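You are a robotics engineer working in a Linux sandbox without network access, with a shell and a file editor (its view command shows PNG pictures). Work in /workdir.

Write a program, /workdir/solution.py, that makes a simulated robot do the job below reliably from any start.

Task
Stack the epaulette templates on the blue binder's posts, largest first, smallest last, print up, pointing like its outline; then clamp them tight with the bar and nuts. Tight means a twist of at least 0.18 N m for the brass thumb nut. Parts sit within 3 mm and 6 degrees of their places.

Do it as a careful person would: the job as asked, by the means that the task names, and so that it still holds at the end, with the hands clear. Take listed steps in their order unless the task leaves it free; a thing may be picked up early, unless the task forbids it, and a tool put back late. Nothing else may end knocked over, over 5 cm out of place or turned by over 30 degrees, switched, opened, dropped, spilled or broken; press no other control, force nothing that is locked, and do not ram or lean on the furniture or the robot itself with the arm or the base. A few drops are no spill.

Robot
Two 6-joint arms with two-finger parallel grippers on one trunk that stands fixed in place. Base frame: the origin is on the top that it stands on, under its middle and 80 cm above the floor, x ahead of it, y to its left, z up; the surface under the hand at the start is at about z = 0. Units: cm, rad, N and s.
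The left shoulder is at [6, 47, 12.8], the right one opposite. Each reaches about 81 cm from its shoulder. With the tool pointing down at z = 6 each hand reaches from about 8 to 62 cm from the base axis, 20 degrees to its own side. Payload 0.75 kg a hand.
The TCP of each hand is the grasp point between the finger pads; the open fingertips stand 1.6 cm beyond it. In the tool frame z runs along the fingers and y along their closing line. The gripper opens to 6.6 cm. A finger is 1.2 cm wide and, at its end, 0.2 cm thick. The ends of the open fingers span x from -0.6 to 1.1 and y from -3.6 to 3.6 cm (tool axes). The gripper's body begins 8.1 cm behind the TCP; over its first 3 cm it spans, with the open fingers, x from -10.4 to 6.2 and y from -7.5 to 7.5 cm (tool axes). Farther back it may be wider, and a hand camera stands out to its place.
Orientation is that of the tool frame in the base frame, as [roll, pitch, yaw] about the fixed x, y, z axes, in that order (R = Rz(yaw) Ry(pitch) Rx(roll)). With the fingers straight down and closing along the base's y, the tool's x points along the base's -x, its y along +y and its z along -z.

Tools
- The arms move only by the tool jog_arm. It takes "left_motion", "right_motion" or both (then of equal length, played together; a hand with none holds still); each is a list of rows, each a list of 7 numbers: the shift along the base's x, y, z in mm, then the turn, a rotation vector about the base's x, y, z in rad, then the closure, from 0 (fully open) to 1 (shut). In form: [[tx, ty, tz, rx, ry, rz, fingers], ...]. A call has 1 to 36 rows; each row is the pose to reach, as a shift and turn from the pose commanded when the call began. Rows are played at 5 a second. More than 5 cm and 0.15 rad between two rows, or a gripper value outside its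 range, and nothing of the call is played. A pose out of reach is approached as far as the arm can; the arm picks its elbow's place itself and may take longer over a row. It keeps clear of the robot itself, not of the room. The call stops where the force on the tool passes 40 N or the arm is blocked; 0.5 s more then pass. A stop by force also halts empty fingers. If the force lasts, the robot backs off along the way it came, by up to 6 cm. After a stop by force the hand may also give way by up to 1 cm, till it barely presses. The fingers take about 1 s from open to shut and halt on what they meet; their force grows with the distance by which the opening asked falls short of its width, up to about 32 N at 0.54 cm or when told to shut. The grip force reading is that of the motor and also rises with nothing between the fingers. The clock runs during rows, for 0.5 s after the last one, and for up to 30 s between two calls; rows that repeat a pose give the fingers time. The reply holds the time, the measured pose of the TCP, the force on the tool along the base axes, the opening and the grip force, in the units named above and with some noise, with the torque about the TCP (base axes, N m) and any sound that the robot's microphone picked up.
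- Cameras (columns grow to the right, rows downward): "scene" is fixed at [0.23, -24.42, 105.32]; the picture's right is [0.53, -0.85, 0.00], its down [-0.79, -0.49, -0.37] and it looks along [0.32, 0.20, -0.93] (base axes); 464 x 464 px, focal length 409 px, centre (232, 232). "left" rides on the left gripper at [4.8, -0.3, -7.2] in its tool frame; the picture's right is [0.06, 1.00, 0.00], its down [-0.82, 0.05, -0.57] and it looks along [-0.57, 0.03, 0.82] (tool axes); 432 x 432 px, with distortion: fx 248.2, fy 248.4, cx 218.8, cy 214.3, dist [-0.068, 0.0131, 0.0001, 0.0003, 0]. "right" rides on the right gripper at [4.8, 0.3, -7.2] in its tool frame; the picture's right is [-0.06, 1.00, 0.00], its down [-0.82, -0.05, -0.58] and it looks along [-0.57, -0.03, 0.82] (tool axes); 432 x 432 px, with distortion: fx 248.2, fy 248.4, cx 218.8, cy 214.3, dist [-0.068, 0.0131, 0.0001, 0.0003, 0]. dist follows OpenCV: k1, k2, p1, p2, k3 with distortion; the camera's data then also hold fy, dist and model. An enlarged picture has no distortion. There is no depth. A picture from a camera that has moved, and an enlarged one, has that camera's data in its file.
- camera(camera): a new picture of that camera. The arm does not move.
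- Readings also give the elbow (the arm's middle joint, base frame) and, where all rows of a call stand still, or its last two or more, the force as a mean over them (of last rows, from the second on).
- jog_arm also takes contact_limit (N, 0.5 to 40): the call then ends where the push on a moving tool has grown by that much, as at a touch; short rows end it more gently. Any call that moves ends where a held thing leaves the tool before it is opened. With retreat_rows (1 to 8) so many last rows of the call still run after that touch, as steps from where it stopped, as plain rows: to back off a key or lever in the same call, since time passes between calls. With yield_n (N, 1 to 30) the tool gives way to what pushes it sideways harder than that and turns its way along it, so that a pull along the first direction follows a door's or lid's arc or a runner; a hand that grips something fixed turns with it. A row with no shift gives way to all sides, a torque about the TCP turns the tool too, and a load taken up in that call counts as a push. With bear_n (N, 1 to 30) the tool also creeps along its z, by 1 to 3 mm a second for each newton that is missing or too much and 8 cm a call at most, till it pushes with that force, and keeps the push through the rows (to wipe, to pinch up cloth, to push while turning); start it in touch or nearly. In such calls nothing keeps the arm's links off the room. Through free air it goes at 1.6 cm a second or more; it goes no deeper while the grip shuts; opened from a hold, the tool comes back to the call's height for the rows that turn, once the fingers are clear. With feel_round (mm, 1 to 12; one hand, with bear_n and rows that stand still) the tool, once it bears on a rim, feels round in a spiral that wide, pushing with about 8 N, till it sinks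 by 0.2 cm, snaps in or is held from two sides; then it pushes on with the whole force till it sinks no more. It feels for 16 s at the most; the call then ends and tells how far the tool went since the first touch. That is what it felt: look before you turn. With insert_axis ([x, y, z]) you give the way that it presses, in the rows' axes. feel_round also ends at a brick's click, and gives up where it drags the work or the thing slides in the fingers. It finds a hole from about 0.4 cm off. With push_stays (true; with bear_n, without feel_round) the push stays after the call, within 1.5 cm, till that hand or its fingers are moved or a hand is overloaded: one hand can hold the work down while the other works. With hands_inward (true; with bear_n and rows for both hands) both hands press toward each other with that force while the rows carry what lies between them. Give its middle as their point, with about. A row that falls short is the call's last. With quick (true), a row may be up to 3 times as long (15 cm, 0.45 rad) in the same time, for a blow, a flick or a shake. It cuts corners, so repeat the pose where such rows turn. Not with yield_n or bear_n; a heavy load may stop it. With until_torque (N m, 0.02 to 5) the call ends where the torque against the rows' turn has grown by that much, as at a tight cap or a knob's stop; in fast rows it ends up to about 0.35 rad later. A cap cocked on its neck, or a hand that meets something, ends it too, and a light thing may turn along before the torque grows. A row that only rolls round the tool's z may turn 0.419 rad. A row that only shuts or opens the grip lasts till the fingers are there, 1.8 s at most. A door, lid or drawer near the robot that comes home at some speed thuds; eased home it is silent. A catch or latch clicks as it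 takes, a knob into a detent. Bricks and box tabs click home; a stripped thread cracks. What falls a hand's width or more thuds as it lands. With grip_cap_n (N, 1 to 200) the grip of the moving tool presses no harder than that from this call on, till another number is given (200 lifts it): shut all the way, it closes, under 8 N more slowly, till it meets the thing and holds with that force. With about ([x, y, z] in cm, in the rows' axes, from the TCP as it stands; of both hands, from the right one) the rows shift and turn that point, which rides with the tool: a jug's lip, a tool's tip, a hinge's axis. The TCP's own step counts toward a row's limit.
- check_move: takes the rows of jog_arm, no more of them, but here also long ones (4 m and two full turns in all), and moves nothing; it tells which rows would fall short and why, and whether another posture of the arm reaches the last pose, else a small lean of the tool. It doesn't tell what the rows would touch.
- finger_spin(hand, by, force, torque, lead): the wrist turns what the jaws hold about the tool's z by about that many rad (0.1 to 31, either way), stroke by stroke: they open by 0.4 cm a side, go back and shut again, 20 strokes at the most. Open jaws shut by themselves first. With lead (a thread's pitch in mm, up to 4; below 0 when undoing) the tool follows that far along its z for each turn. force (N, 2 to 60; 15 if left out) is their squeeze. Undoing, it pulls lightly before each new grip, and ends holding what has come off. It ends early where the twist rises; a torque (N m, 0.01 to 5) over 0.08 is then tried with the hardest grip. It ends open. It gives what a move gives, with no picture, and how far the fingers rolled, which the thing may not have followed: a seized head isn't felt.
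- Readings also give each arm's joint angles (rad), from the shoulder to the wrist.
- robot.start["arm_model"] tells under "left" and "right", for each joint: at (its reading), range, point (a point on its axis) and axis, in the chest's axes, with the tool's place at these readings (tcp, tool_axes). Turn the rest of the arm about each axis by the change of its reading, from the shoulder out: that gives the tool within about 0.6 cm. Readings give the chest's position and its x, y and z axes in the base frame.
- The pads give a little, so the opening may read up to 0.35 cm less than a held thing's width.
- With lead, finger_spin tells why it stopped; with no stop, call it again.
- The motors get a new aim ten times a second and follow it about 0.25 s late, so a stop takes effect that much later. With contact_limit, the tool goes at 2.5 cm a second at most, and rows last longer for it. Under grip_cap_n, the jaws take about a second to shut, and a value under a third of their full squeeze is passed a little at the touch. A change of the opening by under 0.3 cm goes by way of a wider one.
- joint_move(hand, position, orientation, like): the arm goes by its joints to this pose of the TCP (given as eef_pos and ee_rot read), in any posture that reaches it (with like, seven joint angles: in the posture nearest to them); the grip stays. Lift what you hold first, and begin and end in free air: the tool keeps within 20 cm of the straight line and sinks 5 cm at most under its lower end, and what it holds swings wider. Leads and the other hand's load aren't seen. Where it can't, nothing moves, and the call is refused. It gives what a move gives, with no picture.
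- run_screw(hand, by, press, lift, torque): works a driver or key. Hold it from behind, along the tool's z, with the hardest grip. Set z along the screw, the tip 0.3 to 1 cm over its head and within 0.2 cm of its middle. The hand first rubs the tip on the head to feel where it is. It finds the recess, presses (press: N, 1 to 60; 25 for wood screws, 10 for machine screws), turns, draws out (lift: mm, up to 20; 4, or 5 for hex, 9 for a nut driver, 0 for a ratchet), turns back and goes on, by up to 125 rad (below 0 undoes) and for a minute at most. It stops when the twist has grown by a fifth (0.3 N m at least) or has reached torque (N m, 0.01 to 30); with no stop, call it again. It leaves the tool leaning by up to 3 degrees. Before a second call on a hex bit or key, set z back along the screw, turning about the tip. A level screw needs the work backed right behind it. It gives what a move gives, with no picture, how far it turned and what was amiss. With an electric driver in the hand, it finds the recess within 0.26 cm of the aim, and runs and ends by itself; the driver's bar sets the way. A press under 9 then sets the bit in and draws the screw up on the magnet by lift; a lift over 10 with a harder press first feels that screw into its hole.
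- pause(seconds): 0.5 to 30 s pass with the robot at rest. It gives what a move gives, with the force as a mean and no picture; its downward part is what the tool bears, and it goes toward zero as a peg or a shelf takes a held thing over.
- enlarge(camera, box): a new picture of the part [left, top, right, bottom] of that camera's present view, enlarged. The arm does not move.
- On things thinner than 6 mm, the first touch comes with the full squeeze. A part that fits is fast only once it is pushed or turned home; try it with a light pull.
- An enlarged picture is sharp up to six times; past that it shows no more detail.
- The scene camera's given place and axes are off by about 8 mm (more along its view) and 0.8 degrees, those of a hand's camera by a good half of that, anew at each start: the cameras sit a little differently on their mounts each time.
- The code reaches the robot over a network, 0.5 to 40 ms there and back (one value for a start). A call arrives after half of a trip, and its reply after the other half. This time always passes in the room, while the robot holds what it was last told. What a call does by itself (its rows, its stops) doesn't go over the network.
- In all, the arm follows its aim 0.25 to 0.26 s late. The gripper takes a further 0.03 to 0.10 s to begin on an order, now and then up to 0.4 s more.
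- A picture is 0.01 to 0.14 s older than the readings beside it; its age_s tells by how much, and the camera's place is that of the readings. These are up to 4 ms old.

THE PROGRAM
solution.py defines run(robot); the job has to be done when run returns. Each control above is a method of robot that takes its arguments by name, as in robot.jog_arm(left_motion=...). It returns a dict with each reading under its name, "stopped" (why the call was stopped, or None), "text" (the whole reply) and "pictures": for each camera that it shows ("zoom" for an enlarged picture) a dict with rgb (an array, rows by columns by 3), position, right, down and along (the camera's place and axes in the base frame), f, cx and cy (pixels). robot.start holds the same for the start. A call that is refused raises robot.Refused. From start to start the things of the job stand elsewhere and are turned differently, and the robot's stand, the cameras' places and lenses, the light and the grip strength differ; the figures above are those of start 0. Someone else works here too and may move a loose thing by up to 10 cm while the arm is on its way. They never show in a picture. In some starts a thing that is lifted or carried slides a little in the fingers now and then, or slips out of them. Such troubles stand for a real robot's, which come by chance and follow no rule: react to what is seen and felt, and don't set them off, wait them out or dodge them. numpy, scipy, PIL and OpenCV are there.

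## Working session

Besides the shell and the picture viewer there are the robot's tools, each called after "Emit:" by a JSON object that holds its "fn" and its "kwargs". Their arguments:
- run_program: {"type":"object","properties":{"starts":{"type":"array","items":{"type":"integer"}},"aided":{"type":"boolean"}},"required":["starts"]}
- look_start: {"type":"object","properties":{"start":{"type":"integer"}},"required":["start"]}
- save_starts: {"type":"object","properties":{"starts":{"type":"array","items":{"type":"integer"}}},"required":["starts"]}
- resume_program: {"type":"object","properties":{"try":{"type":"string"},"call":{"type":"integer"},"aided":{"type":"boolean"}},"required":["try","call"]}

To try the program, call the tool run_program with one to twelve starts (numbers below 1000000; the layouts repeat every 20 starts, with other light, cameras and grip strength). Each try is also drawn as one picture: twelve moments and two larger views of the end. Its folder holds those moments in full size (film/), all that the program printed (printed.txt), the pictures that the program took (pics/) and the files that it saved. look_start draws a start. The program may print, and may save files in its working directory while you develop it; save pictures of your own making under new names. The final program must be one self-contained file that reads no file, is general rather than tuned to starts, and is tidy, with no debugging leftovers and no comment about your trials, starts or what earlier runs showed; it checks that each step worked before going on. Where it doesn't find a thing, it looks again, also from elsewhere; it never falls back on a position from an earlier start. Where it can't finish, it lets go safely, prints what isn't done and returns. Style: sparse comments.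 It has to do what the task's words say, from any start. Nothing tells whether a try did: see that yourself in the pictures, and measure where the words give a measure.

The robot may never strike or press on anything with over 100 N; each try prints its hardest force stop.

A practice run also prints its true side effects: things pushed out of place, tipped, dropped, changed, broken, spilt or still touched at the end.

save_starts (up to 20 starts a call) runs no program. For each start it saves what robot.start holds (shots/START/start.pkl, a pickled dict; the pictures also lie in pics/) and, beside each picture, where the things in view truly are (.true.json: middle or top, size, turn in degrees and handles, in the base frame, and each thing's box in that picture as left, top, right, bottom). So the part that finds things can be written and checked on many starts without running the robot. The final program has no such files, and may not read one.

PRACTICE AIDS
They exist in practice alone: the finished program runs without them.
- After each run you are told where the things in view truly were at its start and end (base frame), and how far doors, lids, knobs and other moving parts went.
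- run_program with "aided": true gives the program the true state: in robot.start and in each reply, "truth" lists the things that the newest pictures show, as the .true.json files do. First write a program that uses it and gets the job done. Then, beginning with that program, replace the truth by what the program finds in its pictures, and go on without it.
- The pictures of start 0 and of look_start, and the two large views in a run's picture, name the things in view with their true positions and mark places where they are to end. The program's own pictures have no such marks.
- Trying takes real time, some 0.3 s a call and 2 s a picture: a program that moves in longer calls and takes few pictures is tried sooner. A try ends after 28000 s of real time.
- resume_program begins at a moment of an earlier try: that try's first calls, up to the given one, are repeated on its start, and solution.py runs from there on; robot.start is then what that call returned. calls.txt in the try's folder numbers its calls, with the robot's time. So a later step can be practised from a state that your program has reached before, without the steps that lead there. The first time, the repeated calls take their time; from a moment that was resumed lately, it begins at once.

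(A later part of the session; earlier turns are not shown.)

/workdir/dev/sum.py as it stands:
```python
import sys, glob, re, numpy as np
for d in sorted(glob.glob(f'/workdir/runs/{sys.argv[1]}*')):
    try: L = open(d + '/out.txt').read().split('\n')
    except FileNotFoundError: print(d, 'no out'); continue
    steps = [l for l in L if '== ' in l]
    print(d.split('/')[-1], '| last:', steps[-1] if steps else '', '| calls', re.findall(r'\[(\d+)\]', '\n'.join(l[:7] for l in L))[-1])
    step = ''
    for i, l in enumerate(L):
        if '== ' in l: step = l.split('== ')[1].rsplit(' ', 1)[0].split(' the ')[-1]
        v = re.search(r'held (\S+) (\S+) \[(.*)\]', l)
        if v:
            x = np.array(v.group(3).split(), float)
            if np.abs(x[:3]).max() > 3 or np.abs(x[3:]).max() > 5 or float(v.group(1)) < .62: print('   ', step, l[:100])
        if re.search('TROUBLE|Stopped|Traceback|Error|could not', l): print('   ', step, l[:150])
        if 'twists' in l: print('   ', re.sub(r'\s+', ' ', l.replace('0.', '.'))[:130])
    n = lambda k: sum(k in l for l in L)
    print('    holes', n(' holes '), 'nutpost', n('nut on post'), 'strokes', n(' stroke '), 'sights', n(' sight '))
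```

Emit:
{"fn": "run_program", "kwargs": {"starts": [29,33,35,36,37,39,20,21,23,24,26,28]}}

```text
start 29: the program ran to its end; ended at 727 s after 625 calls; force stops 0; side effects: none; picture: runs/019_start29/film.png
truly, at the start (base frame, cm): epaulette template middle [26.5, 35.8, 1.9], turned -90.0 degrees; epaulette template middle [18.5, -7.8, 1.9], turned -90.0 degrees; epaulette template middle [34.5, -7.8, 1.9], turned -90.0 degrees; epaulette template middle [18.5, 35.8, 1.9], turned -90.0 degrees; epaulette template middle [34.5, 35.8, 1.9], turned -90.0 degrees; epaulette template middle [26.5, -7.8, 1.9], turned -90.0 degrees; clamp bar middle [19.0, 14.0, 2.1], turned -90.0 degrees; brass thumb nut middle [36.4, 1.8, 1.6], turned -44.0 degrees; brass thumb nut middle [21.2, 3.1, 1.6], turned -54.0 degrees; cuff tab pattern middle [48.5, -37.9, 0.1], turned 90.0 degrees; waist tab pattern middle [49.5, -37.2, 0.3], turned 90.0 degrees; pocket facing pattern middle [49.2, -37.1, 0.2], turned 90.0 degrees; foil wrapped pen middle [55.9, -46.2, 0.5], turned 172.0 degrees; amber ballpoint pen middle [55.6, -47.2, 0.4], turned 173.0 degrees; blank pattern card middle [26.2, -36.5, 0.1], turned 90.0 degrees; pocket flap pattern middle [51.0, -32.9, 0.4], turned 90.0 degrees
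truly, at the end (base frame, cm): epaulette template middle [29.5, 14.1, 2.3], turned -90.0 degrees; epaulette template middle [29.4, 14.1, 2.7], turned -90.0 degrees; epaulette template middle [29.4, 14.1, 3.1], turned -90.0 degrees; epaulette template middle [29.4, 14.2, 3.5], turned -91.0 degrees; epaulette template middle [29.4, 14.2, 3.9], turned -90.0 degrees; epaulette template middle [29.5, 14.1, 4.3], turned -91.0 degrees; clamp bar middle [29.5, 14.0, 4.9], turned -90.0 degrees; brass thumb nut middle [29.4, 11.1, 6.0], turned -65.0 degrees; brass thumb nut middle [29.5, 17.1, 6.0], turned -49.0 degrees; rubber stamp middle [38.0, 51.0, 3.9], turned 115.0 degrees; iron pattern weight middle [26.5, 54.5, 2.4], turned 90.0 degrees; iron pattern weight middle [19.0, 50.0, 2.4], turned 90.0 degrees; pen pot middle [20.0, 64.0, 4.9], turned 90.0 degrees; ink pad middle [37.0, 62.5, 0.8], turned 90.0 degrees; blank pattern card middle [26.2, -36.5, 0.1], turned 90.0 degrees; eraser middle [50.0, 50.0, 0.6], turned 140.0 degrees

start 33: the program ran to its end; ended at 862 s after 736 calls; force stops 0; side effects: none; picture: runs/019_start33/film.png
truly, at the start (base frame, cm): epaulette template middle [26.5, 35.8, 1.9], turned -90.0 degrees; epaulette template middle [18.5, -7.8, 1.9], turned -90.0 degrees; epaulette template middle [34.5, -7.8, 1.9], turned -90.0 degrees; epaulette template middle [18.5, 35.8, 1.9], turned -90.0 degrees; epaulette template middle [34.5, 35.8, 1.9], turned -90.0 degrees; epaulette template middle [26.5, -7.8, 1.9], turned -90.0 degrees; clamp bar middle [19.0, 14.0, 2.1], turned -90.0 degrees; brass thumb nut middle [17.8, 3.5, 1.6], turned -121.0 degrees; brass thumb nut middle [37.5, 9.9, 1.6], turned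 58.0 degrees; cuff tab pattern middle [48.5, -37.9, 0.1], turned 90.0 degrees; waist tab pattern middle [49.5, -37.2, 0.3], turned 90.0 degrees; pocket facing pattern middle [49.2, -37.1, 0.2], turned 90.0 degrees; foil wrapped pen middle [55.9, -46.2, 0.5], turned 172.0 degrees; amber ballpoint pen middle [55.6, -47.2, 0.4], turned 173.0 degrees; pocket flap pattern middle [51.0, -32.9, 0.4], turned 90.0 degrees; blank pattern card middle [26.2, -36.5, 0.1], turned 90.0 degrees
truly, at the end (base frame, cm): epaulette template middle [29.4, 14.3, 2.3], turned -90.0 degrees; epaulette template middle [29.4, 14.3, 2.7], turned -91.0 degrees; epaulette template middle [29.4, 14.2, 3.1], turned -91.0 degrees; epaulette template middle [29.4, 14.3, 3.5], turned -91.0 degrees; epaulette template middle [29.4, 14.2, 3.9], turned -91.0 degrees; epaulette template middle [29.3, 14.3, 4.3], turned -90.0 degrees; clamp bar middle [29.5, 14.2, 4.9], turned -91.0 degrees; brass thumb nut middle [29.4, 11.2, 6.0], turned -129.0 degrees; brass thumb nut middle [29.4, 17.2, 6.0], turned 37.0 degrees; iron pattern weight middle [26.5, 54.5, 2.4], turned 90.0 degrees; rubber stamp middle [38.0, 51.0, 3.9], turned 115.0 degrees; iron pattern weight middle [19.0, 50.0, 2.4], turned 90.0 degrees; pen pot middle [20.0, 64.0, 4.9], turned 90.0 degrees; ink pad middle [37.0, 62.5, 0.8], turned 90.0 degrees; blank pattern card middle [26.2, -36.5, 0.1], turned 90.0 degrees; eraser middle [50.0, 50.0, 0.6], turned 140.0 degrees

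start 35: the program ran to its end; ended at 813 s after 702 calls; force stops 0; side effects: none; picture: runs/019_start35/film.png
truly, at the start (base frame, cm): epaulette template middle [26.5, 35.8, 1.9], turned -90.0 degrees; epaulette template middle [18.5, -7.8, 1.9], turned -90.0 degrees; epaulette template middle [34.5, -7.8, 1.9], turned -90.0 degrees; epaulette template middle [18.5, 35.8, 1.9], turned -90.0 degrees; epaulette template middle [34.5, 35.8, 1.9], turned -90.0 degrees; epaulette template middle [26.5, -7.8, 1.9], turned -90.0 degrees; clamp bar middle [19.0, 14.0, 2.1], turned -90.0 degrees; brass thumb nut middle [21.3, 22.4, 1.6], turned 64.0 degrees; brass thumb nut middle [35.5, 26.1, 1.6], turned -122.0 degrees; cuff tab pattern middle [48.5, -37.9, 0.1], turned 90.0 degrees; waist tab pattern middle [49.5, -37.2, 0.3], turned 90.0 degrees; pocket facing pattern middle [49.2, -37.1, 0.2], turned 90.0 degrees; foil wrapped pen middle [55.9, -46.2, 0.5], turned 172.0 degrees; amber ballpoint pen middle [55.6, -47.2, 0.4], turned 173.0 degrees; blank pattern card middle [26.2, -36.5, 0.1], turned 90.0 degrees; pocket flap pattern middle [51.0, -32.9, 0.4], turned 90.0 degrees
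truly, at the end (base frame, cm): epaulette template middle [29.4, 14.1, 2.3], turned -90.0 degrees; epaulette template middle [29.4, 14.1, 2.7], turned -90.0 degrees; epaulette template middle [29.5, 14.2, 3.1], turned -90.0 degrees; epaulette template middle [29.5, 14.1, 3.5], turned -90.0 degrees; epaulette template middle [29.4, 14.2, 3.9], turned -91.0 degrees; epaulette template middle [29.5, 14.2, 4.3], turned -90.0 degrees; clamp bar middle [29.4, 14.2, 4.9], turned -90.0 degrees; brass thumb nut middle [29.5, 17.1, 6.0], turned 50.0 degrees; brass thumb nut middle [29.4, 11.1, 6.0], turned -164.0 degrees; rubber stamp middle [38.0, 51.0, 3.9], turned 115.0 degrees; iron pattern weight middle [26.5, 54.5, 2.4], turned 90.0 degrees; pen pot middle [20.0, 64.0, 4.9], turned 90.0 degrees; iron pattern weight middle [19.0, 50.0, 2.4], turned 90.0 degrees; ink pad middle [37.0, 62.5, 0.8], turned 90.0 degrees; blank pattern card middle [26.2, -36.5, 0.1], turned 90.0 degrees; eraser middle [50.0, 50.0, 0.6], turned 140.0 degrees

start 36: the program ran to its end; ended at 766 s after 637 calls; force stops 0; side effects: none; picture: runs/019_start36/film.png
truly, at the start (base frame, cm): epaulette template middle [31.5, 30.8, 1.9], turned -90.0 degrees; epaulette template middle [23.5, -12.8, 1.9], turned -90.0 degrees; epaulette template middle [39.5, -12.8, 1.9], turned -90.0 degrees; epaulette template middle [23.5, 30.8, 1.9], turned -90.0 degrees; epaulette template middle [39.5, 30.8, 1.9], turned -90.0 degrees; epaulette template middle [31.5, -12.8, 1.9], turned -90.0 degrees; clamp bar middle [24.0, 9.0, 2.1], turned -90.0 degrees; brass thumb nut middle [44.8, 32.2, 0.7], turned -161.0 degrees; brass thumb nut middle [41.8, 15.5, 1.6], turned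 100.0 degrees; template binder middle [34.5, 9.0, 3.9], turned -90.0 degrees; template board middle [31.5, 9.0, 0.9], turned -90.0 degrees; iron pattern weight middle [24.0, 45.0, 2.4], turned 90.0 degrees; iron pattern weight middle [31.5, 49.5, 2.4], turned 90.0 degrees; rubber stamp middle [43.0, 46.0, 3.9], turned 115.0 degrees; tape measure middle [57.4, -24.7, 0.8], its own corners [[62.9, -50.5, 1.2], [50.6, 11.6, 1.6], [50.6, 11.5, 0.0], [62.8, -49.4, 0.0]], 50% lying open; pen pot middle [25.0, 59.0, 4.9], turned 90.0 degrees
truly, at the end (base frame, cm): epaulette template middle [34.5, 9.0, 2.3], turned -91.0 degrees; epaulette template middle [34.6, 9.0, 2.7], turned -91.0 degrees; epaulette template middle [34.5, 9.0, 3.1], turned -90.0 degrees; epaulette template middle [34.5, 9.0, 3.5], turned -90.0 degrees; epaulette template middle [34.5, 9.0, 3.9], turned -91.0 degrees; epaulette template middle [34.6, 9.0, 4.3], turned -91.0 degrees; clamp bar middle [34.4, 9.0, 4.9], turned -91.0 degrees; brass thumb nut middle [34.5, 6.0, 6.0], turned 139.0 degrees; brass thumb nut middle [34.5, 12.0, 6.0], turned 68.0 degrees; pen pot middle [25.0, 59.0, 4.9], turned 90.0 degrees; iron pattern weight middle [31.5, 49.5, 2.4], turned 90.0 degrees; iron pattern weight middle [24.0, 45.0, 2.4], turned 90.0 degrees; blank pattern card middle [31.2, -41.5, 0.1], turned 90.0 degrees; rubber stamp middle [43.0, 46.0, 3.9], turned 115.0 degrees; ink pad middle [42.0, 57.5, 0.8], turned 90.0 degrees; waist tab pattern middle [54.5, -42.2, 0.3], turned 90.0 degrees

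start 37: the program ran to its end; ended at 763 s after 651 calls; force stops 0; side effects: none; picture: runs/019_start37/film.png
truly, at the start (base frame, cm): epaulette template middle [31.5, 30.8, 1.9], turned -90.0 degrees; epaulette template middle [23.5, -12.8, 1.9], turned -90.0 degrees; epaulette template middle [39.5, -12.8, 1.9], turned -90.0 degrees; epaulette template middle [23.5, 30.8, 1.9], turned -90.0 degrees; epaulette template middle [39.5, 30.8, 1.9], turned -90.0 degrees; epaulette template middle [31.5, -12.8, 1.9], turned -90.0 degrees; clamp bar middle [24.0, 9.0, 2.1], turned -90.0 degrees; brass thumb nut middle [52.7, 17.1, 0.7], turned 5.0 degrees; brass thumb nut middle [22.8, 21.7, 1.6], turned -26.0 degrees; template binder middle [34.5, 9.0, 3.9], turned -90.0 degrees; template board middle [31.5, 9.0, 0.9], turned -90.0 degrees; rubber stamp middle [43.0, 46.0, 3.9], turned 115.0 degrees; iron pattern weight middle [31.5, 49.5, 2.4], turned 90.0 degrees; iron pattern weight middle [24.0, 45.0, 2.4], turned 90.0 degrees; pen pot middle [25.0, 59.0, 4.9], turned 90.0 degrees; eraser middle [55.0, 45.0, 0.6], turned 140.0 degrees
truly, at the end (base frame, cm): epaulette template middle [34.4, 9.1, 2.3], turned -90.0 degrees; epaulette template middle [34.4, 9.1, 2.7], turned -90.0 degrees; epaulette template middle [34.5, 9.1, 3.1], turned -90.0 degrees; epaulette template middle [34.4, 9.2, 3.5], turned -90.0 degrees; epaulette template middle [34.5, 9.1, 3.9], turned -90.0 degrees; epaulette template middle [34.4, 9.1, 4.3], turned -90.0 degrees; clamp bar middle [34.4, 9.2, 4.9], turned -90.0 degrees; brass thumb nut middle [34.4, 6.1, 6.0], turned -99.0 degrees; brass thumb nut middle [34.4, 12.1, 6.0], turned -46.0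 degrees; pen pot middle [25.0, 59.0, 4.9], turned 90.0 degrees; iron pattern weight middle [31.5, 49.5, 2.4], turned 90.0 degrees; iron pattern weight middle [24.0, 45.0, 2.4], turned 90.0 degrees; blank pattern card middle [31.3, -41.5, 0.1], turned 90.0 degrees; rubber stamp middle [43.0, 46.0, 3.9], turned 115.0 degrees; ink pad middle [42.0, 57.5, 0.8], turned 90.0 degrees; cuff tab pattern middle [53.5, -42.9, 0.1], turned 90.0 degrees

start 39: the program ran to its end; ended at 805 s after 668 calls; force stops 0; side effects: none; picture: runs/019_start39/film.png
truly, at the start (base frame, cm): epaulette template middle [31.5, 30.8, 1.9], turned -90.0 degrees; epaulette template middle [23.5, -12.8, 1.9], turned -90.0 degrees; epaulette template middle [39.5, -12.8, 1.9], turned -90.0 degrees; epaulette template middle [23.5, 30.8, 1.9], turned -90.0 degrees; epaulette template middle [39.5, 30.8, 1.9], turned -90.0 degrees; epaulette template middle [31.5, -12.8, 1.9], turned -90.0 degrees; clamp bar middle [24.0, 9.0, 2.1], turned -90.0 degrees; brass thumb nut middle [50.1, 22.2, 0.7], turned -104.0 degrees; brass thumb nut middle [21.5, -1.0, 1.6], turned 124.0 degrees; template binder middle [34.5, 9.0, 3.9], turned -90.0 degrees; template board middle [31.5, 9.0, 0.9], turned -90.0 degrees; rubber stamp middle [43.0, 46.0, 3.9], turned 115.0 degrees; iron pattern weight middle [24.0, 45.0, 2.4], turned 90.0 degrees; iron pattern weight middle [31.5, 49.5, 2.4], turned 90.0 degrees; pencil middle [60.0, 33.0, 0.4], turned 158.0 degrees; eraser middle [55.0, 45.0, 0.6], turned 140.0 degrees
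truly, at the end (base frame, cm): epaulette template middle [34.5, 9.2, 2.3], turned -90.0 degrees; epaulette template middle [34.4, 9.1, 2.7], turned -90.0 degrees; epaulette template middle [34.4, 9.1, 3.1], turned -90.0 degrees; epaulette template middle [34.4, 9.2, 3.5], turned -90.0 degrees; epaulette template middle [34.4, 9.1, 3.9], turned -90.0 degrees; epaulette template middle [34.4, 9.2, 4.3], turned -91.0 degrees; clamp bar middle [34.4, 9.1, 4.9], turned -91.0 degrees; brass thumb nut middle [34.4, 6.2, 6.0], turned -153.0 degrees; brass thumb nut middle [34.4, 12.2, 6.0], turned 120.0 degrees; pen pot middle [25.0, 59.0, 4.9], turned 90.0 degrees; iron pattern weight middle [31.5, 49.5, 2.4], turned 90.0 degrees; iron pattern weight middle [24.0, 45.0, 2.4], turned 90.0 degrees; rubber stamp middle [43.0, 46.0, 3.9], turned 115.0 degrees; blank pattern card middle [31.3, -41.5, 0.1], turned 90.0 degrees; ink pad middle [42.0, 57.5, 0.8], turned 90.0 degrees; cuff tab pattern middle [53.5, -42.9, 0.1], turned 90.0 degrees

start 20: the program ran to its end; ended at 759 s after 638 calls; force stops 0; side effects: none; picture: runs/019_start20/film.png
truly, at the start (base frame, cm): epaulette template middle [26.5, 35.8, 1.9], turned -90.0 degrees; epaulette template middle [18.5, -7.8, 1.9], turned -90.0 degrees; epaulette template middle [34.5, -7.8, 1.9], turned -90.0 degrees; epaulette template middle [18.5, 35.8, 1.9], turned -90.0 degrees; epaulette template middle [34.5, 35.8, 1.9], turned -90.0 degrees; epaulette template middle [26.5, -7.8, 1.9], turned -90.0 degrees; clamp bar middle [19.0, 14.0, 2.1], turned -90.0 degrees; brass thumb nut middle [45.3, 23.6, 0.7], turned -75.0 degrees; brass thumb nut middle [20.5, 2.4, 1.6], turned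 -94.0 degrees; cuff tab pattern middle [48.5, -37.9, 0.1], turned 90.0 degrees; waist tab pattern middle [49.5, -37.2, 0.3], turned 90.0 degrees; pocket facing pattern middle [49.2, -37.1, 0.2], turned 90.0 degrees; foil wrapped pen middle [55.9, -46.2, 0.5], turned 172.0 degrees; amber ballpoint pen middle [55.6, -47.2, 0.4], turned 173.0 degrees; blank pattern card middle [26.2, -36.5, 0.1], turned 90.0 degrees; pocket flap pattern middle [51.0, -32.9, 0.4], turned 90.0 degrees
truly, at the end (base frame, cm): epaulette template middle [29.4, 14.3, 2.3], turned -90.0 degrees; epaulette template middle [29.4, 14.2, 2.7], turned -91.0 degrees; epaulette template middle [29.4, 14.2, 3.1], turned -91.0 degrees; epaulette template middle [29.4, 14.3, 3.5], turned -91.0 degrees; epaulette template middle [29.4, 14.2, 3.9], turned -92.0 degrees; epaulette template middle [29.4, 14.2, 4.3], turned -91.0 degrees; clamp bar middle [29.4, 14.3, 4.9], turned -90.0 degrees; brass thumb nut middle [29.4, 11.3, 6.0], turned 179.0 degrees; brass thumb nut middle [29.5, 17.3, 6.0], turned -97.0 degrees; rubber stamp middle [38.0, 51.0, 3.9], turned 115.0 degrees; iron pattern weight middle [26.5, 54.5, 2.4], turned 90.0 degrees; iron pattern weight middle [19.0, 50.0, 2.4], turned 90.0 degrees; pen pot middle [20.0, 64.0, 4.9], turned 90.0 degrees; ink pad middle [37.0, 62.5, 0.8], turned 90.0 degrees; blank pattern card middle [26.2, -36.5, 0.1], turned 90.0 degrees; eraser middle [50.0, 50.0, 0.6], turned 140.0 degrees

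start 21: the program ran to its end; ended at 549 s after 352 calls; force stops 0; side effects: none; picture: runs/019_start21/film.png
truly, at the start (base frame, cm): epaulette template middle [31.5, 25.8, 1.9], turned -90.0 degrees; epaulette template middle [23.5, -17.8, 1.9], turned -90.0 degrees; epaulette template middle [39.5, -17.8, 1.9], turned -90.0 degrees; epaulette template middle [23.5, 25.8, 1.9], turned -90.0 degrees; epaulette template middle [39.5, 25.8, 1.9], turned -90.0 degrees; epaulette template middle [31.5, -17.8, 1.9], turned -90.0 degrees; clamp bar middle [24.0, 4.0, 2.1], turned -90.0 degrees; brass thumb nut middle [52.6, 11.6, 0.7], turned -157.0 degrees; brass thumb nut middle [20.2, -8.3, 1.6], turned -89.0 degrees; template binder middle [34.5, 4.0, 3.9], turned -90.0 degrees; template board middle [31.5, 4.0, 0.9], turned -90.0 degrees; iron pattern weight middle [24.0, 40.0, 2.4], turned 90.0 degrees; rubber stamp middle [43.0, 41.0, 3.9], turned 115.0 degrees; tape measure middle [57.4, -29.7, 0.8], its own corners [[62.9, -55.5, 1.2], [50.6, 6.6, 1.6], [50.6, 6.5, 0.0], [62.8, -54.4, 0.0]], 50% lying open; iron pattern weight middle [31.5, 44.5, 2.4], turned 90.0 degrees; blank pattern card middle [31.3, -46.5, 0.1], turned 90.0 degrees
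truly, at the end (base frame, cm): epaulette template middle [34.4, 4.0, 2.3], turned -90.0 degrees; epaulette template middle [34.5, 4.0, 2.7], turned -90.0 degrees; epaulette template middle [34.5, 4.0, 3.1], turned -90.0 degrees; epaulette template middle [34.5, 4.0, 3.5], turned -89.0 degrees; epaulette template middle [34.5, 4.0, 3.9], turned -89.0 degrees; epaulette template middle [31.1, -17.9, 1.9], turned -88.0 degrees; clamp bar middle [24.0, 4.0, 2.1], turned -90.0 degrees; brass thumb nut middle [52.6, 11.6, 0.7], turned -157.0 degrees; brass thumb nut middle [20.2, -8.3, 1.6], turned -89.0 degrees; pen pot middle [25.0, 54.0, 4.9], turned 90.0 degrees; iron pattern weight middle [31.5, 44.5, 2.4], turned 90.0 degrees; blank pattern card middle [31.3, -46.5, 0.1], turned 90.0 degrees; iron pattern weight middle [24.0, 40.0, 2.4], turned 90.0 degrees; rubber stamp middle [43.0, 41.0, 3.9], turned 115.0 degrees; ink pad middle [42.0, 52.5, 0.8], turned 90.0 degrees; cuff tab pattern middle [53.5, -47.9, 0.1], turned 90.0 degrees

start 23: the program ran to its end; ended at 728 s after 636 calls; force stops 0; side effects: none; picture: runs/019_start23/film.png
truly, at the start (base frame, cm): epaulette template middle [26.5, 35.8, 1.9], turned -90.0 degrees; epaulette template middle [18.5, -7.8, 1.9], turned -90.0 degrees; epaulette template middle [34.5, -7.8, 1.9], turned -90.0 degrees; epaulette template middle [18.5, 35.8, 1.9], turned -90.0 degrees; epaulette template middle [34.5, 35.8, 1.9], turned -90.0 degrees; epaulette template middle [26.5, -7.8, 1.9], turned -90.0 degrees; clamp bar middle [19.0, 14.0, 2.1], turned -90.0 degrees; brass thumb nut middle [38.2, 20.6, 1.6], turned -124.0 degrees; brass thumb nut middle [15.9, 23.8, 1.6],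 turned 61.0 degrees; cuff tab pattern middle [48.5, -37.9, 0.1], turned 90.0 degrees; waist tab pattern middle [49.5, -37.2, 0.3], turned 90.0 degrees; pocket facing pattern middle [49.2, -37.1, 0.2], turned 90.0 degrees; foil wrapped pen middle [55.9, -46.2, 0.5], turned 172.0 degrees; amber ballpoint pen middle [55.6, -47.2, 0.4], turned 173.0 degrees; rubber stamp middle [38.0, 51.0, 3.9], turned 115.0 degrees; blank pattern card middle [26.2, -36.5, 0.1], turned 90.0 degrees
truly, at the end (base frame, cm): epaulette template middle [29.5, 14.0, 2.3], turned -90.0 degrees; epaulette template middle [29.5, 14.0, 2.7], turned -91.0 degrees; epaulette template middle [29.4, 14.1, 3.1], turned -90.0 degrees; epaulette template middle [29.4, 14.1, 3.5], turned -90.0 degrees; epaulette template middle [29.4, 14.0, 3.9], turned -90.0 degrees; epaulette template middle [29.5, 14.1, 4.3], turned -90.0 degrees; clamp bar middle [29.5, 14.0, 4.9], turned -91.0 degrees; brass thumb nut middle [29.5, 11.1, 6.0], turned -155.0 degrees; brass thumb nut middle [29.5, 17.1, 6.0], turned 63.0 degrees; rubber stamp middle [38.0, 51.0, 3.9], turned 115.0 degrees; iron pattern weight middle [26.5, 54.5, 2.4], turned 90.0 degrees; iron pattern weight middle [19.0, 50.0, 2.4], turned 90.0 degrees; pen pot middle [20.0, 64.0, 4.9], turned 90.0 degrees; ink pad middle [37.0, 62.5, 0.8], turned 90.0 degrees; blank pattern card middle [26.2, -36.5, 0.1], turned 90.0 degrees; eraser middle [50.0, 50.0, 0.6], turned 140.0 degrees

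start 24: the program ran to its end; ended at 974 s after 784 calls; force stops 0; side effects: none; picture: runs/019_start24/film.png
truly, at the start (base frame, cm): epaulette template middle [26.5, 25.8, 1.9], turned -90.0 degrees; epaulette template middle [18.5, -17.8, 1.9], turned -90.0 degrees; epaulette template middle [34.5, -17.8, 1.9], turned -90.0 degrees; epaulette template middle [18.5, 25.8, 1.9], turned -90.0 degrees; epaulette template middle [34.5, 25.8, 1.9], turned -90.0 degrees; epaulette template middle [26.5, -17.8, 1.9], turned -90.0 degrees; clamp bar middle [19.0, 4.0, 2.1], turned -90.0 degrees; brass thumb nut middle [37.0, 2.2, 1.6], turned -125.0 degrees; brass thumb nut middle [15.7, -6.2, 1.6], turned -72.0 degrees; waist tab pattern middle [49.5, -47.2, 0.3], turned 90.0 degrees; pocket facing pattern middle [49.2, -47.1, 0.2], turned 90.0 degrees; cuff tab pattern middle [48.5, -47.9, 0.1], turned 90.0 degrees; pocket flap pattern middle [51.0, -42.9, 0.4], turned 90.0 degrees; rubber stamp middle [38.0, 41.0, 3.9], turned 115.0 degrees; blank pattern card middle [26.2, -46.5, 0.1], turned 90.0 degrees; foil wrapped pen middle [55.9, -56.2, 0.5], turned 172.0 degrees
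truly, at the end (base frame, cm): epaulette template middle [29.4, 4.4, 2.3], turned -91.0 degrees; epaulette template middle [29.4, 4.3, 2.7], turned -90.0 degrees; epaulette template middle [29.3, 4.3, 3.1], turned -90.0 degrees; epaulette template middle [29.3, 4.4, 3.5], turned -90.0 degrees; epaulette template middle [29.3, 4.5, 3.9], turned -90.0 degrees; epaulette template middle [29.3, 4.3, 4.3], turned -90.0 degrees; clamp bar middle [29.2, 4.4, 4.9], turned -90.0 degrees; brass thumb nut middle [29.3, 1.4, 6.0], turned -158.0 degrees; brass thumb nut middle [29.3, 7.4, 6.0], turned -65.0 degrees; pen pot middle [20.0, 54.0, 4.9], turned 90.0 degrees; iron pattern weight middle [26.5, 44.5, 2.4], turned 90.0 degrees; blank pattern card middle [26.2, -46.5, 0.1], turned 90.0 degrees; ink pad middle [37.0, 52.5, 0.8], turned 90.0 degrees; rubber stamp middle [38.0, 41.0, 3.9], turned 115.0 degrees; iron pattern weight middle [19.0, 40.0, 2.4], turned 90.0 degrees; cuff tab pattern middle [48.5, -47.9, 0.1], turned 90.0 degrees

start 26: the program ran to its end; ended at 699 s after 586 calls; force stops 0; side effects: none; picture: runs/019_start26/film.png
truly, at the start (base frame, cm): epaulette template middle [31.5, 30.8, 1.9], turned -90.0 degrees; epaulette template middle [23.5, -12.8, 1.9], turned -90.0 degrees; epaulette template middle [39.5, -12.8, 1.9], turned -90.0 degrees; epaulette template middle [23.5, 30.8, 1.9], turned -90.0 degrees; epaulette template middle [39.5, 30.8, 1.9], turned -90.0 degrees; epaulette template middle [31.5, -12.8, 1.9], turned -90.0 degrees; clamp bar middle [24.0, 9.0, 2.1], turned -90.0 degrees; brass thumb nut middle [47.9, 21.5, 0.7], turned 171.0 degrees; brass thumb nut middle [41.6, 16.5, 1.6], turned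 73.0 degrees; rubber stamp middle [43.0, 46.0, 3.9], turned 115.0 degrees; template binder middle [34.5, 9.0, 3.9], turned -90.0 degrees; template board middle [31.5, 9.0, 0.9], turned -90.0 degrees; iron pattern weight middle [31.5, 49.5, 2.4], turned 90.0 degrees; eraser middle [55.0, 45.0, 0.6], turned 140.0 degrees; iron pattern weight middle [24.0, 45.0, 2.4], turned 90.0 degrees; pencil middle [60.0, 33.0, 0.4], turned 158.0 degrees
truly, at the end (base frame, cm): epaulette template middle [34.4, 9.3, 2.3], turned -90.0 degrees; epaulette template middle [34.3, 9.3, 2.7], turned -90.0 degrees; epaulette template middle [34.3, 9.3, 3.1], turned -90.0 degrees; epaulette template middle [34.3, 9.3, 3.5], turned -90.0 degrees; epaulette template middle [34.3, 9.2, 3.9], turned -90.0 degrees; epaulette template middle [34.3, 9.2, 4.3], turned -89.0 degrees; clamp bar middle [34.3, 9.2, 4.9], turned -90.0 degrees; brass thumb nut middle [34.3, 6.2, 6.0], turned 129.0 degrees; brass thumb nut middle [34.3, 12.2, 6.0], turned 50.0 degrees; pen pot middle [25.0, 59.0, 4.9], turned 90.0 degrees; iron pattern weight middle [31.5, 49.5, 2.4], turned 90.0 degrees; iron pattern weight middle [24.0, 45.0, 2.4], turned 90.0 degrees; rubber stamp middle [43.0, 46.0, 3.9], turned 115.0 degrees; blank pattern card middle [31.3, -41.5, 0.1], turned 90.0 degrees; ink pad middle [42.0, 57.5, 0.8], turned 90.0 degrees; cuff tab pattern middle [53.5, -42.9, 0.1], turned 90.0 degrees

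start 28: the program ran to its end; ended at 781 s after 662 calls; force stops 0; side effects: none; picture: runs/019_start28/film.png
truly, at the start (base frame, cm): epaulette template middle [26.5, 35.8, 1.9], turned -90.0 degrees; epaulette template middle [18.5, -7.8, 1.9], turned -90.0 degrees; epaulette template middle [34.5, -7.8, 1.9], turned -90.0 degrees; epaulette template middle [18.5, 35.8, 1.9], turned -90.0 degrees; epaulette template middle [34.5, 35.8, 1.9], turned -90.0 degrees; epaulette template middle [26.5, -7.8, 1.9], turned -90.0 degrees; clamp bar middle [19.0, 14.0, 2.1], turned -90.0 degrees; brass thumb nut middle [42.8, 36.9, 0.7], turned -4.0 degrees; brass thumb nut middle [23.7, 2.1, 1.6], turned 81.0 degrees; cuff tab pattern middle [48.5, -37.9, 0.1], turned 90.0 degrees; waist tab pattern middle [49.5, -37.2, 0.3], turned 90.0 degrees; pocket facing pattern middle [49.2, -37.1, 0.2], turned 90.0 degrees; rubber stamp middle [38.0, 51.0, 3.9], turned 115.0 degrees; foil wrapped pen middle [55.9, -46.2, 0.5], turned 172.0 degrees; amber ballpoint pen middle [55.6, -47.2, 0.4], turned 173.0 degrees; blank pattern card middle [26.2, -36.5, 0.1], turned 90.0 degrees
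truly, at the end (base frame, cm): epaulette template middle [29.4, 14.3, 2.3], turned -90.0 degrees; epaulette template middle [29.5, 14.1, 2.7], turned -90.0 degrees; epaulette template middle [29.4, 14.1, 3.1], turned -91.0 degrees; epaulette template middle [29.4, 14.2, 3.5], turned -90.0 degrees; epaulette template middle [29.4, 14.2, 3.9], turned -91.0 degrees; epaulette template middle [29.4, 14.2, 4.3], turned -90.0 degrees; clamp bar middle [29.4, 14.2, 4.9], turned -90.0 degrees; brass thumb nut middle [29.4, 11.2, 6.0], turned -74.0 degrees; brass thumb nut middle [29.4, 17.2, 6.0], turned 87.0 degrees; rubber stamp middle [38.0, 51.0, 3.9], turned 115.0 degrees; iron pattern weight middle [26.5, 54.5, 2.4], turned 90.0 degrees; iron pattern weight middle [19.0, 50.0, 2.4], turned 90.0 degrees; pen pot middle [20.0, 64.0, 4.9], turned 90.0 degrees; ink pad middle [37.0, 62.5, 0.8], turned 90.0 degrees; blank pattern card middle [26.2, -36.5, 0.1], turned 90.0 degrees; eraser middle [50.0, 50.0, 0.6], turned 140.0 degrees
```

```bash
cd /workdir && sed -i "s/if 'twists' in l: print.*/if 'twists' in l and float(l.split()[2]) > .15: tw.append(l.split()[2] + '@' + l.split(']')[2].split()[0])/; s/    step = ''/    step = ''; tw = []/; s/print('    holes'/print('    twists', *tw, 'holes'/" dev/sum.py && python3 dev/sum.py 019
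```

```text
019_start20 | last: [615] == check that the first nut is still tight 735.8 | calls 633
    template L [187]   held 1.00 1.00 [-0.3 -0.1  0.9 -0.1 -6.8 -0. ]
    template S [250]   held 0.98 0.77 [-24.7   0.4   1.1   0.1  -0.    0.6]
    twists 0.27@33.4 0.31@33.4 0.30@33.3 holes 35 nutpost 3 strokes 17 sights 14
019_start21 | last: [227] == stack the template S 314.5 | calls 347
    template M [176] TROUBLE the left arm was stopped in row 2 (left hand): the held thing left the tool; the commanded pose is now the measured one
    template S [256] TROUBLE the template S is not seen in the hand
    template S [278] TROUBLE the fingers missed the template S
    template S [294] TROUBLE the fingers missed the template S
    template S [311] TROUBLE the fingers missed the template S
    template S [326] TROUBLE the fingers missed the template S
    template S [342] TROUBLE the fingers missed the template S
    template S [347] Stopped: the template S is not on the posts. Not done: stack the template S, stack the clamp bar, put on the first nut, put on the second nut, t
    twists holes 23 nutpost 0 strokes 0 sights 26
019_start23 | last: [609] == check that the first nut is still tight 703.5 | calls 631
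    template S [236]   held 0.84 0.77 [-26.3  -0.8   0.7  -0.2   0.4   0.2]
    twists 0.25@20.2 0.26@19.6 0.27@19.7 holes 29 nutpost 2 strokes 17 sights 14
019_start24 | last: [748] == check that the first nut is still tight 936.1 | calls 778
    template 3XL [46] TROUBLE the template 3XL is not seen in the hand
    template 3XL [116]   held 1.00 0.72 [ 1.3  0.9 -1.2 -0.1  6.2 -0.7]
    template 3XL [126] TROUBLE the template 3XL is not seen in the hand
    twists 0.29@23.7 0.32@23.8 0.30@24.2 holes 34 nutpost 2 strokes 17 sights 20
019_start26 | last: [558] == check that the first nut is still tight 671.6 | calls 581
    twists 0.29@32.9 0.24@33.0 0.31@33.0 holes 28 nutpost 3 strokes 17 sights 14
019_start28 | last: [628] == check that the first nut is still tight 750.5 | calls 657
    template S [242] TROUBLE the right arm was stopped in row 2 (right hand): the held thing left the tool; the commanded pose is now the measured one
    template S [270]   held 0.93 0.78 [-26.7   1.3   0.2   0.5   0.4  -0.5]
    second nut [376]   held 0.87 0.81 [ 0.6  0.1 -0.5 -5.1  5.1  0.1]
    twists 0.29@23.0 0.27@22.9 0.27@23.3 holes 31 nutpost 4 strokes 17 sights 16
019_start29 | last: [597] == check that the first nut is still tight 699.4 | calls 620
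    template S [221]   held 0.98 1.00 [-15.1   1.8   0.8   0.2  -0.4   0.3]
    twists 0.24@30.5 0.33@29.8 0.29@29.5 holes 28 nutpost 2 strokes 17 sights 14
019_start33 | last: [708] == check that the first nut is still tight 835.2 | calls 731
    template S [251] TROUBLE the fingers missed the template S
    template S [287]   held 0.96 1.00 [-4.   0.  -0.2 -0.8 -0.4 -0.2]
    first nut [358] TROUBLE the left arm was stopped in row 6 (left hand): the held thing left the tool; the commanded pose is now the measured one
    second nut [405] TROUBLE the left arm was stopped in row 2 (left hand): the held thing left the tool; the commanded pose is now the measured one
    twists 0.31@32.9 0.30@33.1 0.34@33.1 holes 32 nutpost 2 strokes 17 sights 16
019_start35 | last: [677] == check that the first nut is still tight 787.1 | calls 697
    template 2XL [81]   held 1.00 0.99 [-3.3  0.1  0.2 -0.5  0.1  0.3]
    template S [268]   held 1.00 0.72 [-35.9  -1.9   0.6  -0.3   0.8   1.4]
    first nut [339]   held 0.60 0.81 [-0.3 -0.4  0.1 -0.   0.  -0. ]
    twists 0.30@32.6 0.29@33.1 0.30@32.9 holes 32 nutpost 4 strokes 17 sights 14
019_start36 | last: [609] == check that the first nut is still tight 738.9 | calls 632
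    twists 0.33@33.1 0.38@33.4 0.31@33.0 holes 32 nutpost 6 strokes 17 sights 14
019_start37 | last: [627] == check that the first nut is still tight 739.4 | calls 646
    template M [176]   held 1.00 1.00 [-4.5 -0.4 -0.  -0.5 -0.3 -0.3]
    first nut [283] TROUBLE the left arm was stopped in row 2 (left hand): the held thing left the tool; the commanded pose is now the measured one
    second nut [349]   held 0.60 0.78 [-0.  -0.1  0.   0.   0.  -0. ]
    twists 0.26@29.2 0.27@28.8 0.29@29.3 holes 30 nutpost 3 strokes 17 sights 14
019_start39 | last: [635] == check that the first nut is still tight 771.4 | calls 662
    first nut [305] TROUBLE the fingers missed the thumb nut
    second nut [365]   held 0.58 0.78 [-0.3 -0.1  0.   0.   0.  -0. ]
    twists 0.26@32.8 0.33@33.2 0.27@33.3 holes 31 nutpost 2 strokes 17 sights 14
```

```bash
cd /workdir && sed -n '/stack the template S/,+62p' runs/019_start21/out.txt | cut -c1-150; for d in runs/018* runs/019*; do echo -n "${d:5} "; sed -n '/stack the template S/,/gap 0.0/p' $d/out.txt | grep -E "plan|at grasp|width|held" | tail -4 | sed 's/^\[[0-9]*\] *//; s/  */ /g; s/ 3.93[0-9]*//' | cut -c1-52 | tr '\n' '|'; echo; done
```

```text
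[227] == stack the template S 314.5
[229]   plan right False 0.25
[231]   sight template S 1.00 1.00 [ 31.56 -17.53   2.11] [-90.    0.7]
[232]   plan right False 0.25
[234]   sight template S 1.00 1.00 [ 31.56 -17.58   2.08] [-90.    0.5]
[235]     trim [-0.5 -0.6  1.2 -1.5  1.   0.6] [-0.1  0.5  0.7]
[236]     trim [-0.4  0.1  0.3 -1.5  0.9  0.5] [0.7 0.3 1.5]
[237]     trim [-2.3 -0.3 -1.4 -1.7  1.6  0.2] [-0.5 -0.4 -0.6]
[238]     trim [-3.5  1.3 -1.5 -1.1  2.1  0.4] [-1.1 -1.   0.3]
[238]   at grasp [-3.5  1.3 -1.5 -1.1  2.1  0.4] [-1.1 -1.   0.3]
[239]   width 3.57 3.6399999999999997 32.8
[243]   held 0.89 1.00 [ 0.7 -1.8 -0.3  0.5  0.2  1.5]
[244]     trim [ 0.3  0.3  0.8  0.1 -1.1 -0.1] [3.1 3.5 0.2]
[245]     trim [ 0.1 -0.   0.7 -0.1 -1.  -0.5] [ 2.2  2.7 -0.5]
[246]   gap 0.0 [ 0.6 -0.9  4.  -0.2 -1.2 -0.4] [ 1.4  2.8 -0.1]
[247]   gap -0.5 [ 0.   0.2 -0.6  0.3 -1.3 -0.2] [1.8 2.7 0.8]
[248]   gap -1.0 [-0.2  0.6  1.1  0.6 -1.3 -0.3] [1.6 3.3 0.1]
[249]   held 0.89 1.00 [-0.  -0.  -0.   0.2  0.  -0.1]
[249]   holes [-3.06  0.   -0.41  2.94 -0.03 -0.47]
[250]     trim [-1.2 -0.  -1.5  0.6 -1.5 -0.4] [ 2.7  4.2 -0.1]
[251]     trim [-1.1  0.3 -0.6  1.6 -0.4  0.1] [ 1.2  2.5 -0.2]
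[252]     trim [-1.1 -0.1 -0.9  1.6 -0.3  0.2] [ 2.4  3.6 -0.2]
[253]   gap 0.0 [ 0.4 -0.7 -0.5  1.6 -0.6 -0.5] [2.3 3.1 0. ]
[254]   gap -0.45 [ 0.8  0.4  2.9  2.4 -0.8 -0.4] [2.  1.8 4. ]
[254]   holes [-3.05  0.1   0.22  2.94  0.06 -0.03]
[255]   wiggle [-0.7 -1.  -6.1  0.1 -0.1  0.1] [-1.8 -3.2 -1.1]
[255]   holes [-2.91 -0.07 -0.35  3.09 -0.06 -0.36]
[256]   held 0.72 1.00 [-0.  -0.  -0.   0.2 -0.  -0. ]
[256] TROUBLE the template S is not seen in the hand
[267]   binder left 0.82 0.88 [-0.1 -0.3  0.1 -0.4  1.5  0.1]
[267]   placed 0.28 0.99 beneath 1.00 [-0.3 -0.4  0.1 -0.   0.  -1.1]
[267]   noted template S [34.37  4.19  5.15] -90 6 True
[271]   sight template S 0.79 1.00 [34.32  3.94  6.  ] [-90.2   6.8]
[274]   sight template S 0.92 1.00 [34.32  3.98  5.25] [-89.3   1.2]
[275]     trim [-0.3 -0.5  1.1  0.2 -0.4 -0.2] [ 1.9 -2.7  0.3]
[276]     trim [-0.7 -1.   1.6 -0.4 -0.5 -0. ] [ 2.2 -2.7  0. ]
[277]     trim [-0.5 -0.6  0.2 -0.5 -0.6  0.1] [ 1.1 -2.2  0. ]
[277]   at grasp [-0.5 -0.6  0.2 -0.5 -0.6  0.1] [ 1.1 -2.2  0. ]
[278]   width 0.0 3.6399999999999997 23.9
[278] TROUBLE the fingers missed the template S
[283]   binder left 0.84 0.89 [-0.1 -0.2  0.1 -0.3  1.5  0. ]
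[283]   placed 0.29 0.99 beneath 0.99 [-0.3 -0.6  0.1 -0.   0.  -1.1]
[283]   noted template S [34.34  4.19  5.15] -90 7 True
[287]   sight template S 0.81 1.00 [34.32  3.95  5.94] [-90.2   7.1]
[290]   sight template S 0.91 1.00 [34.32  3.99  5.22] [-89.3   0.8]
[291]     trim [-0.4 -0.6 -2.3  0.2  0.2  0.3] [ 2.5 -2.3 -0.2]
[292]     trim [-1.1  0.4  1.  -0.   0.   0. ] [ 1.  -2.2 -0.9]
[293]     trim [-0.3 -0.1  1.1 -0.2 -0.2 -0. ] [ 1.  -1.2 -0.4]
[293]   at grasp [-0.3 -0.1  1.1 -0.2 -0.2 -0. ] [ 1.  -1.2 -0.4]
[294]   width 0.0 3.6399999999999997 25.5
[294] TROUBLE the fingers missed the template S
[299]   binder left 0.77 0.89 [-0.2 -0.  -0.1 -0.1  1.2  0.1]
[299]   placed 0.50 1.00 beneath 0.99 [ 0.7 -1.3  0.1 -0.   0.  -0.1]
[299]   noted template S [34.33  4.24  5.15] -90 6 True
[300]   plan left False 0.25
[303]   sight template S 0.91 1.00 [34.28  4.05  5.78] [-89.5   4.6]
[304]   plan left False 0.25
[306]   sight template S 0.84 1.00 [34.31  4.08  5.41] [-89.8   3.7]
[307]     trim [-0.7  1.  -1.3  2.1 -0.   0.1] [-0.1 -0.4  1.2]
[308]     trim [ 1.3 -0.5 -0.8  1.7 -0.4  0.1] [-0.1 -0.9  0.1]
[309]     trim [ 0.7  0.5 -1.4  1.1  1.1 -0.1] [-0.8  0.7 -0.9]
[310]     trim [-0.1  0.1 -1.4  1.   1.3 -0.3] [-0.6  0.3  1. ]
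[310]   at grasp [-0.1  0.1 -1.4  1.   1.3 -0.3] [-0.6  0.3  1. ]
[347] Stopped: the template S is not on the posts. Not done: stack the template S, stack the clamp bar, put on the first nut, put on the second nut, t
018_start10 plan right False 0.55|at grasp [-0.4 0.1 -0.7 -0.1 0.9 0.3] [0.5 0. 0.2]|width 3.43 3.6399999999999997 25.1|held 0.96 0.78 [-21.7 -2.1 -0. -0.3 1. 1. ]|
018_start11 plan right False 0.45|at grasp [ 0.3 0.9 -0.6 -0.4 0.4 0.1] [-0.9 -0.9 0.9|width 3.56 3.6399999999999997 33.0|held 0.97 1.00 [ 0. 0.5 -0.2 0.2 0.1 -0.3]|
018_start14 plan right False 0.65|at grasp [-0.2 -0.1 0.4 -0.4 0.2 0.2] [0.6 0. 1.5]|width 3.38 3.6399999999999997 31.9|held 0.98 0.97 [-24. -0.2 -0.2 -0. 0.2 0.2]|
018_start18 plan right False 0.45|at grasp [-0.4 0.7 -1.1 1.3 1.7 0.9] [ 0.4 -0.2 1.4]|width 3.58 3.6399999999999997 24.5|held 0.95 1.00 [-0.2 0.1 0.2 -0.4 -0.1 -0.4]|
018_start2 plan right False 0.45|at grasp [ 1. -0.6 0. -0. 1. 0. ] [-0.8 -0.3 0.1]|width 3.46 3.6399999999999997 33.0|held 0.83 0.99 [-15.8 1.6 0.3 -0.3 -0.2 -0.1]|
018_start5 plan right False 0.45|at grasp [ 0.1 1.7 -0.3 0.2 0.5 0.8] [-0.2 0.4 -0.3]|width 3.56 3.6399999999999997 32.8|held 0.91 1.00 [-0.1 0.1 -0.3 0.1 0.2 -0.1]|
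018_start7 plan right False 0.45|at grasp [-1.2 1.1 -0.1 -0.1 0.9 0.7] [-1. -0.4 1.2]|width 3.57 3.6399999999999997 33.1|held 0.96 1.00 [ 0. -1.1 -0.2 0.6 0.2 -0. ]|
018_start9 
019_start20 plan right False 0.55|at grasp [-0.1 0.6 -0.8 -0.1 0.9 0.7] [-1.1 -1. 0.9]|width 3.39 3.6399999999999997 33.4|held 0.98 0.77 [-24.7 0.4 1.1 0.1 -0. 0.6]|
019_start21 plan right False 0.25|at grasp [-3.5 1.3 -1.5 -1.1 2.1 0.4] [-1.1 -1. 0.3]|width 3.57 3.6399999999999997 32.8|held 0.89 1.00 [ 0.7 -1.8 -0.3 0.5 0.2 1.5]|
019_start23 plan right False 0.55|at grasp [-0.8 -0.1 -0.9 0.9 1.7 0.8] [ 0. -1. 0.1]|width 3.42 3.6399999999999997 19.9|held 0.84 0.77 [-26.3 -0.8 0.7 -0.2 0.4 0.2]|
019_start24 at grasp [ 0. 0.3 -0.7 -0.9 0.7 0.2] [ 1.3 -0.2 1.5]|width 3.56 3.6399999999999997 24.2|held 0.97 0.97 [-0. -0.6 -0.4 0.3 0.3 0. ]|
019_start26 plan right False 0.45|at grasp [ 0.3 0.3 -0.1 -0.3 0.4 0.2] [0. 0.7 0.8]|width 3.56 3.6399999999999997 33.5|held 0.96 1.00 [ 0. -1.2 -0.1 0.7 0.1 -0.2]|
019_start28 plan right False 0.55|at grasp [ 0.2 -0.4 -0.3 -0.7 0.6 0.1] [-0.2 -0.9 1.|width 3.38 3.6399999999999997 22.9|held 0.93 0.78 [-26.7 1.3 0.2 0.5 0.4 -0.5]|
019_start29 plan right False 0.55|at grasp [ 0.5 0.6 -0.5 -0.4 -0.1 0.2] [-0.3 0.1 0.5|width 3.47 3.6399999999999997 30.0|held 0.98 1.00 [-15.1 1.8 0.8 0.2 -0.4 0.3]|
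019_start33 plan right False 0.55|at grasp [-0.8 0.5 -0.4 -1.2 0.4 0.1] [ 1. -1.1 0.4]|width 3.55 3.6399999999999997 33.0|held 0.97 0.99 [-0.1 -0.4 -0.3 0.4 -0.5 0.5]|
019_start35 plan right False 0.55|at grasp [-0. 0.6 0. -0.2 1.1 0.6] [0.4 0.4 0.6]|width 3.31 3.6399999999999997 33.1|held 1.00 0.72 [-35.9 -1.9 0.6 -0.3 0.8 1.4]|
019_start36 plan right False 0.45|at grasp [-0.1 -0.7 0.1 -0.3 0.9 0.2] [ 0.1 -0.3 0.9|width 3.56 3.6399999999999997 32.4|held 0.98 1.00 [ 0.1 -0.5 -0.4 0.2 0.2 -0. ]|
019_start37 plan right False 0.45|at grasp [-0.6 0.4 0.3 -0.3 0.9 0.1] [-0.6 0. 1.4]|width 3.56 3.6399999999999997 29.1|held 0.96 1.00 [ 0.1 -0.3 -0.2 -0.2 0.3 -0.6]|
019_start39 plan right False 0.45|at grasp [-0.6 0.7 -0.5 -0.1 0.4 0.6] [ 0.5 -0.8 0.8|width 3.56 3.6399999999999997 32.7|held 0.95 1.00 [ 0.2 -1. -0.3 -0. 0.1 0.1]|
```

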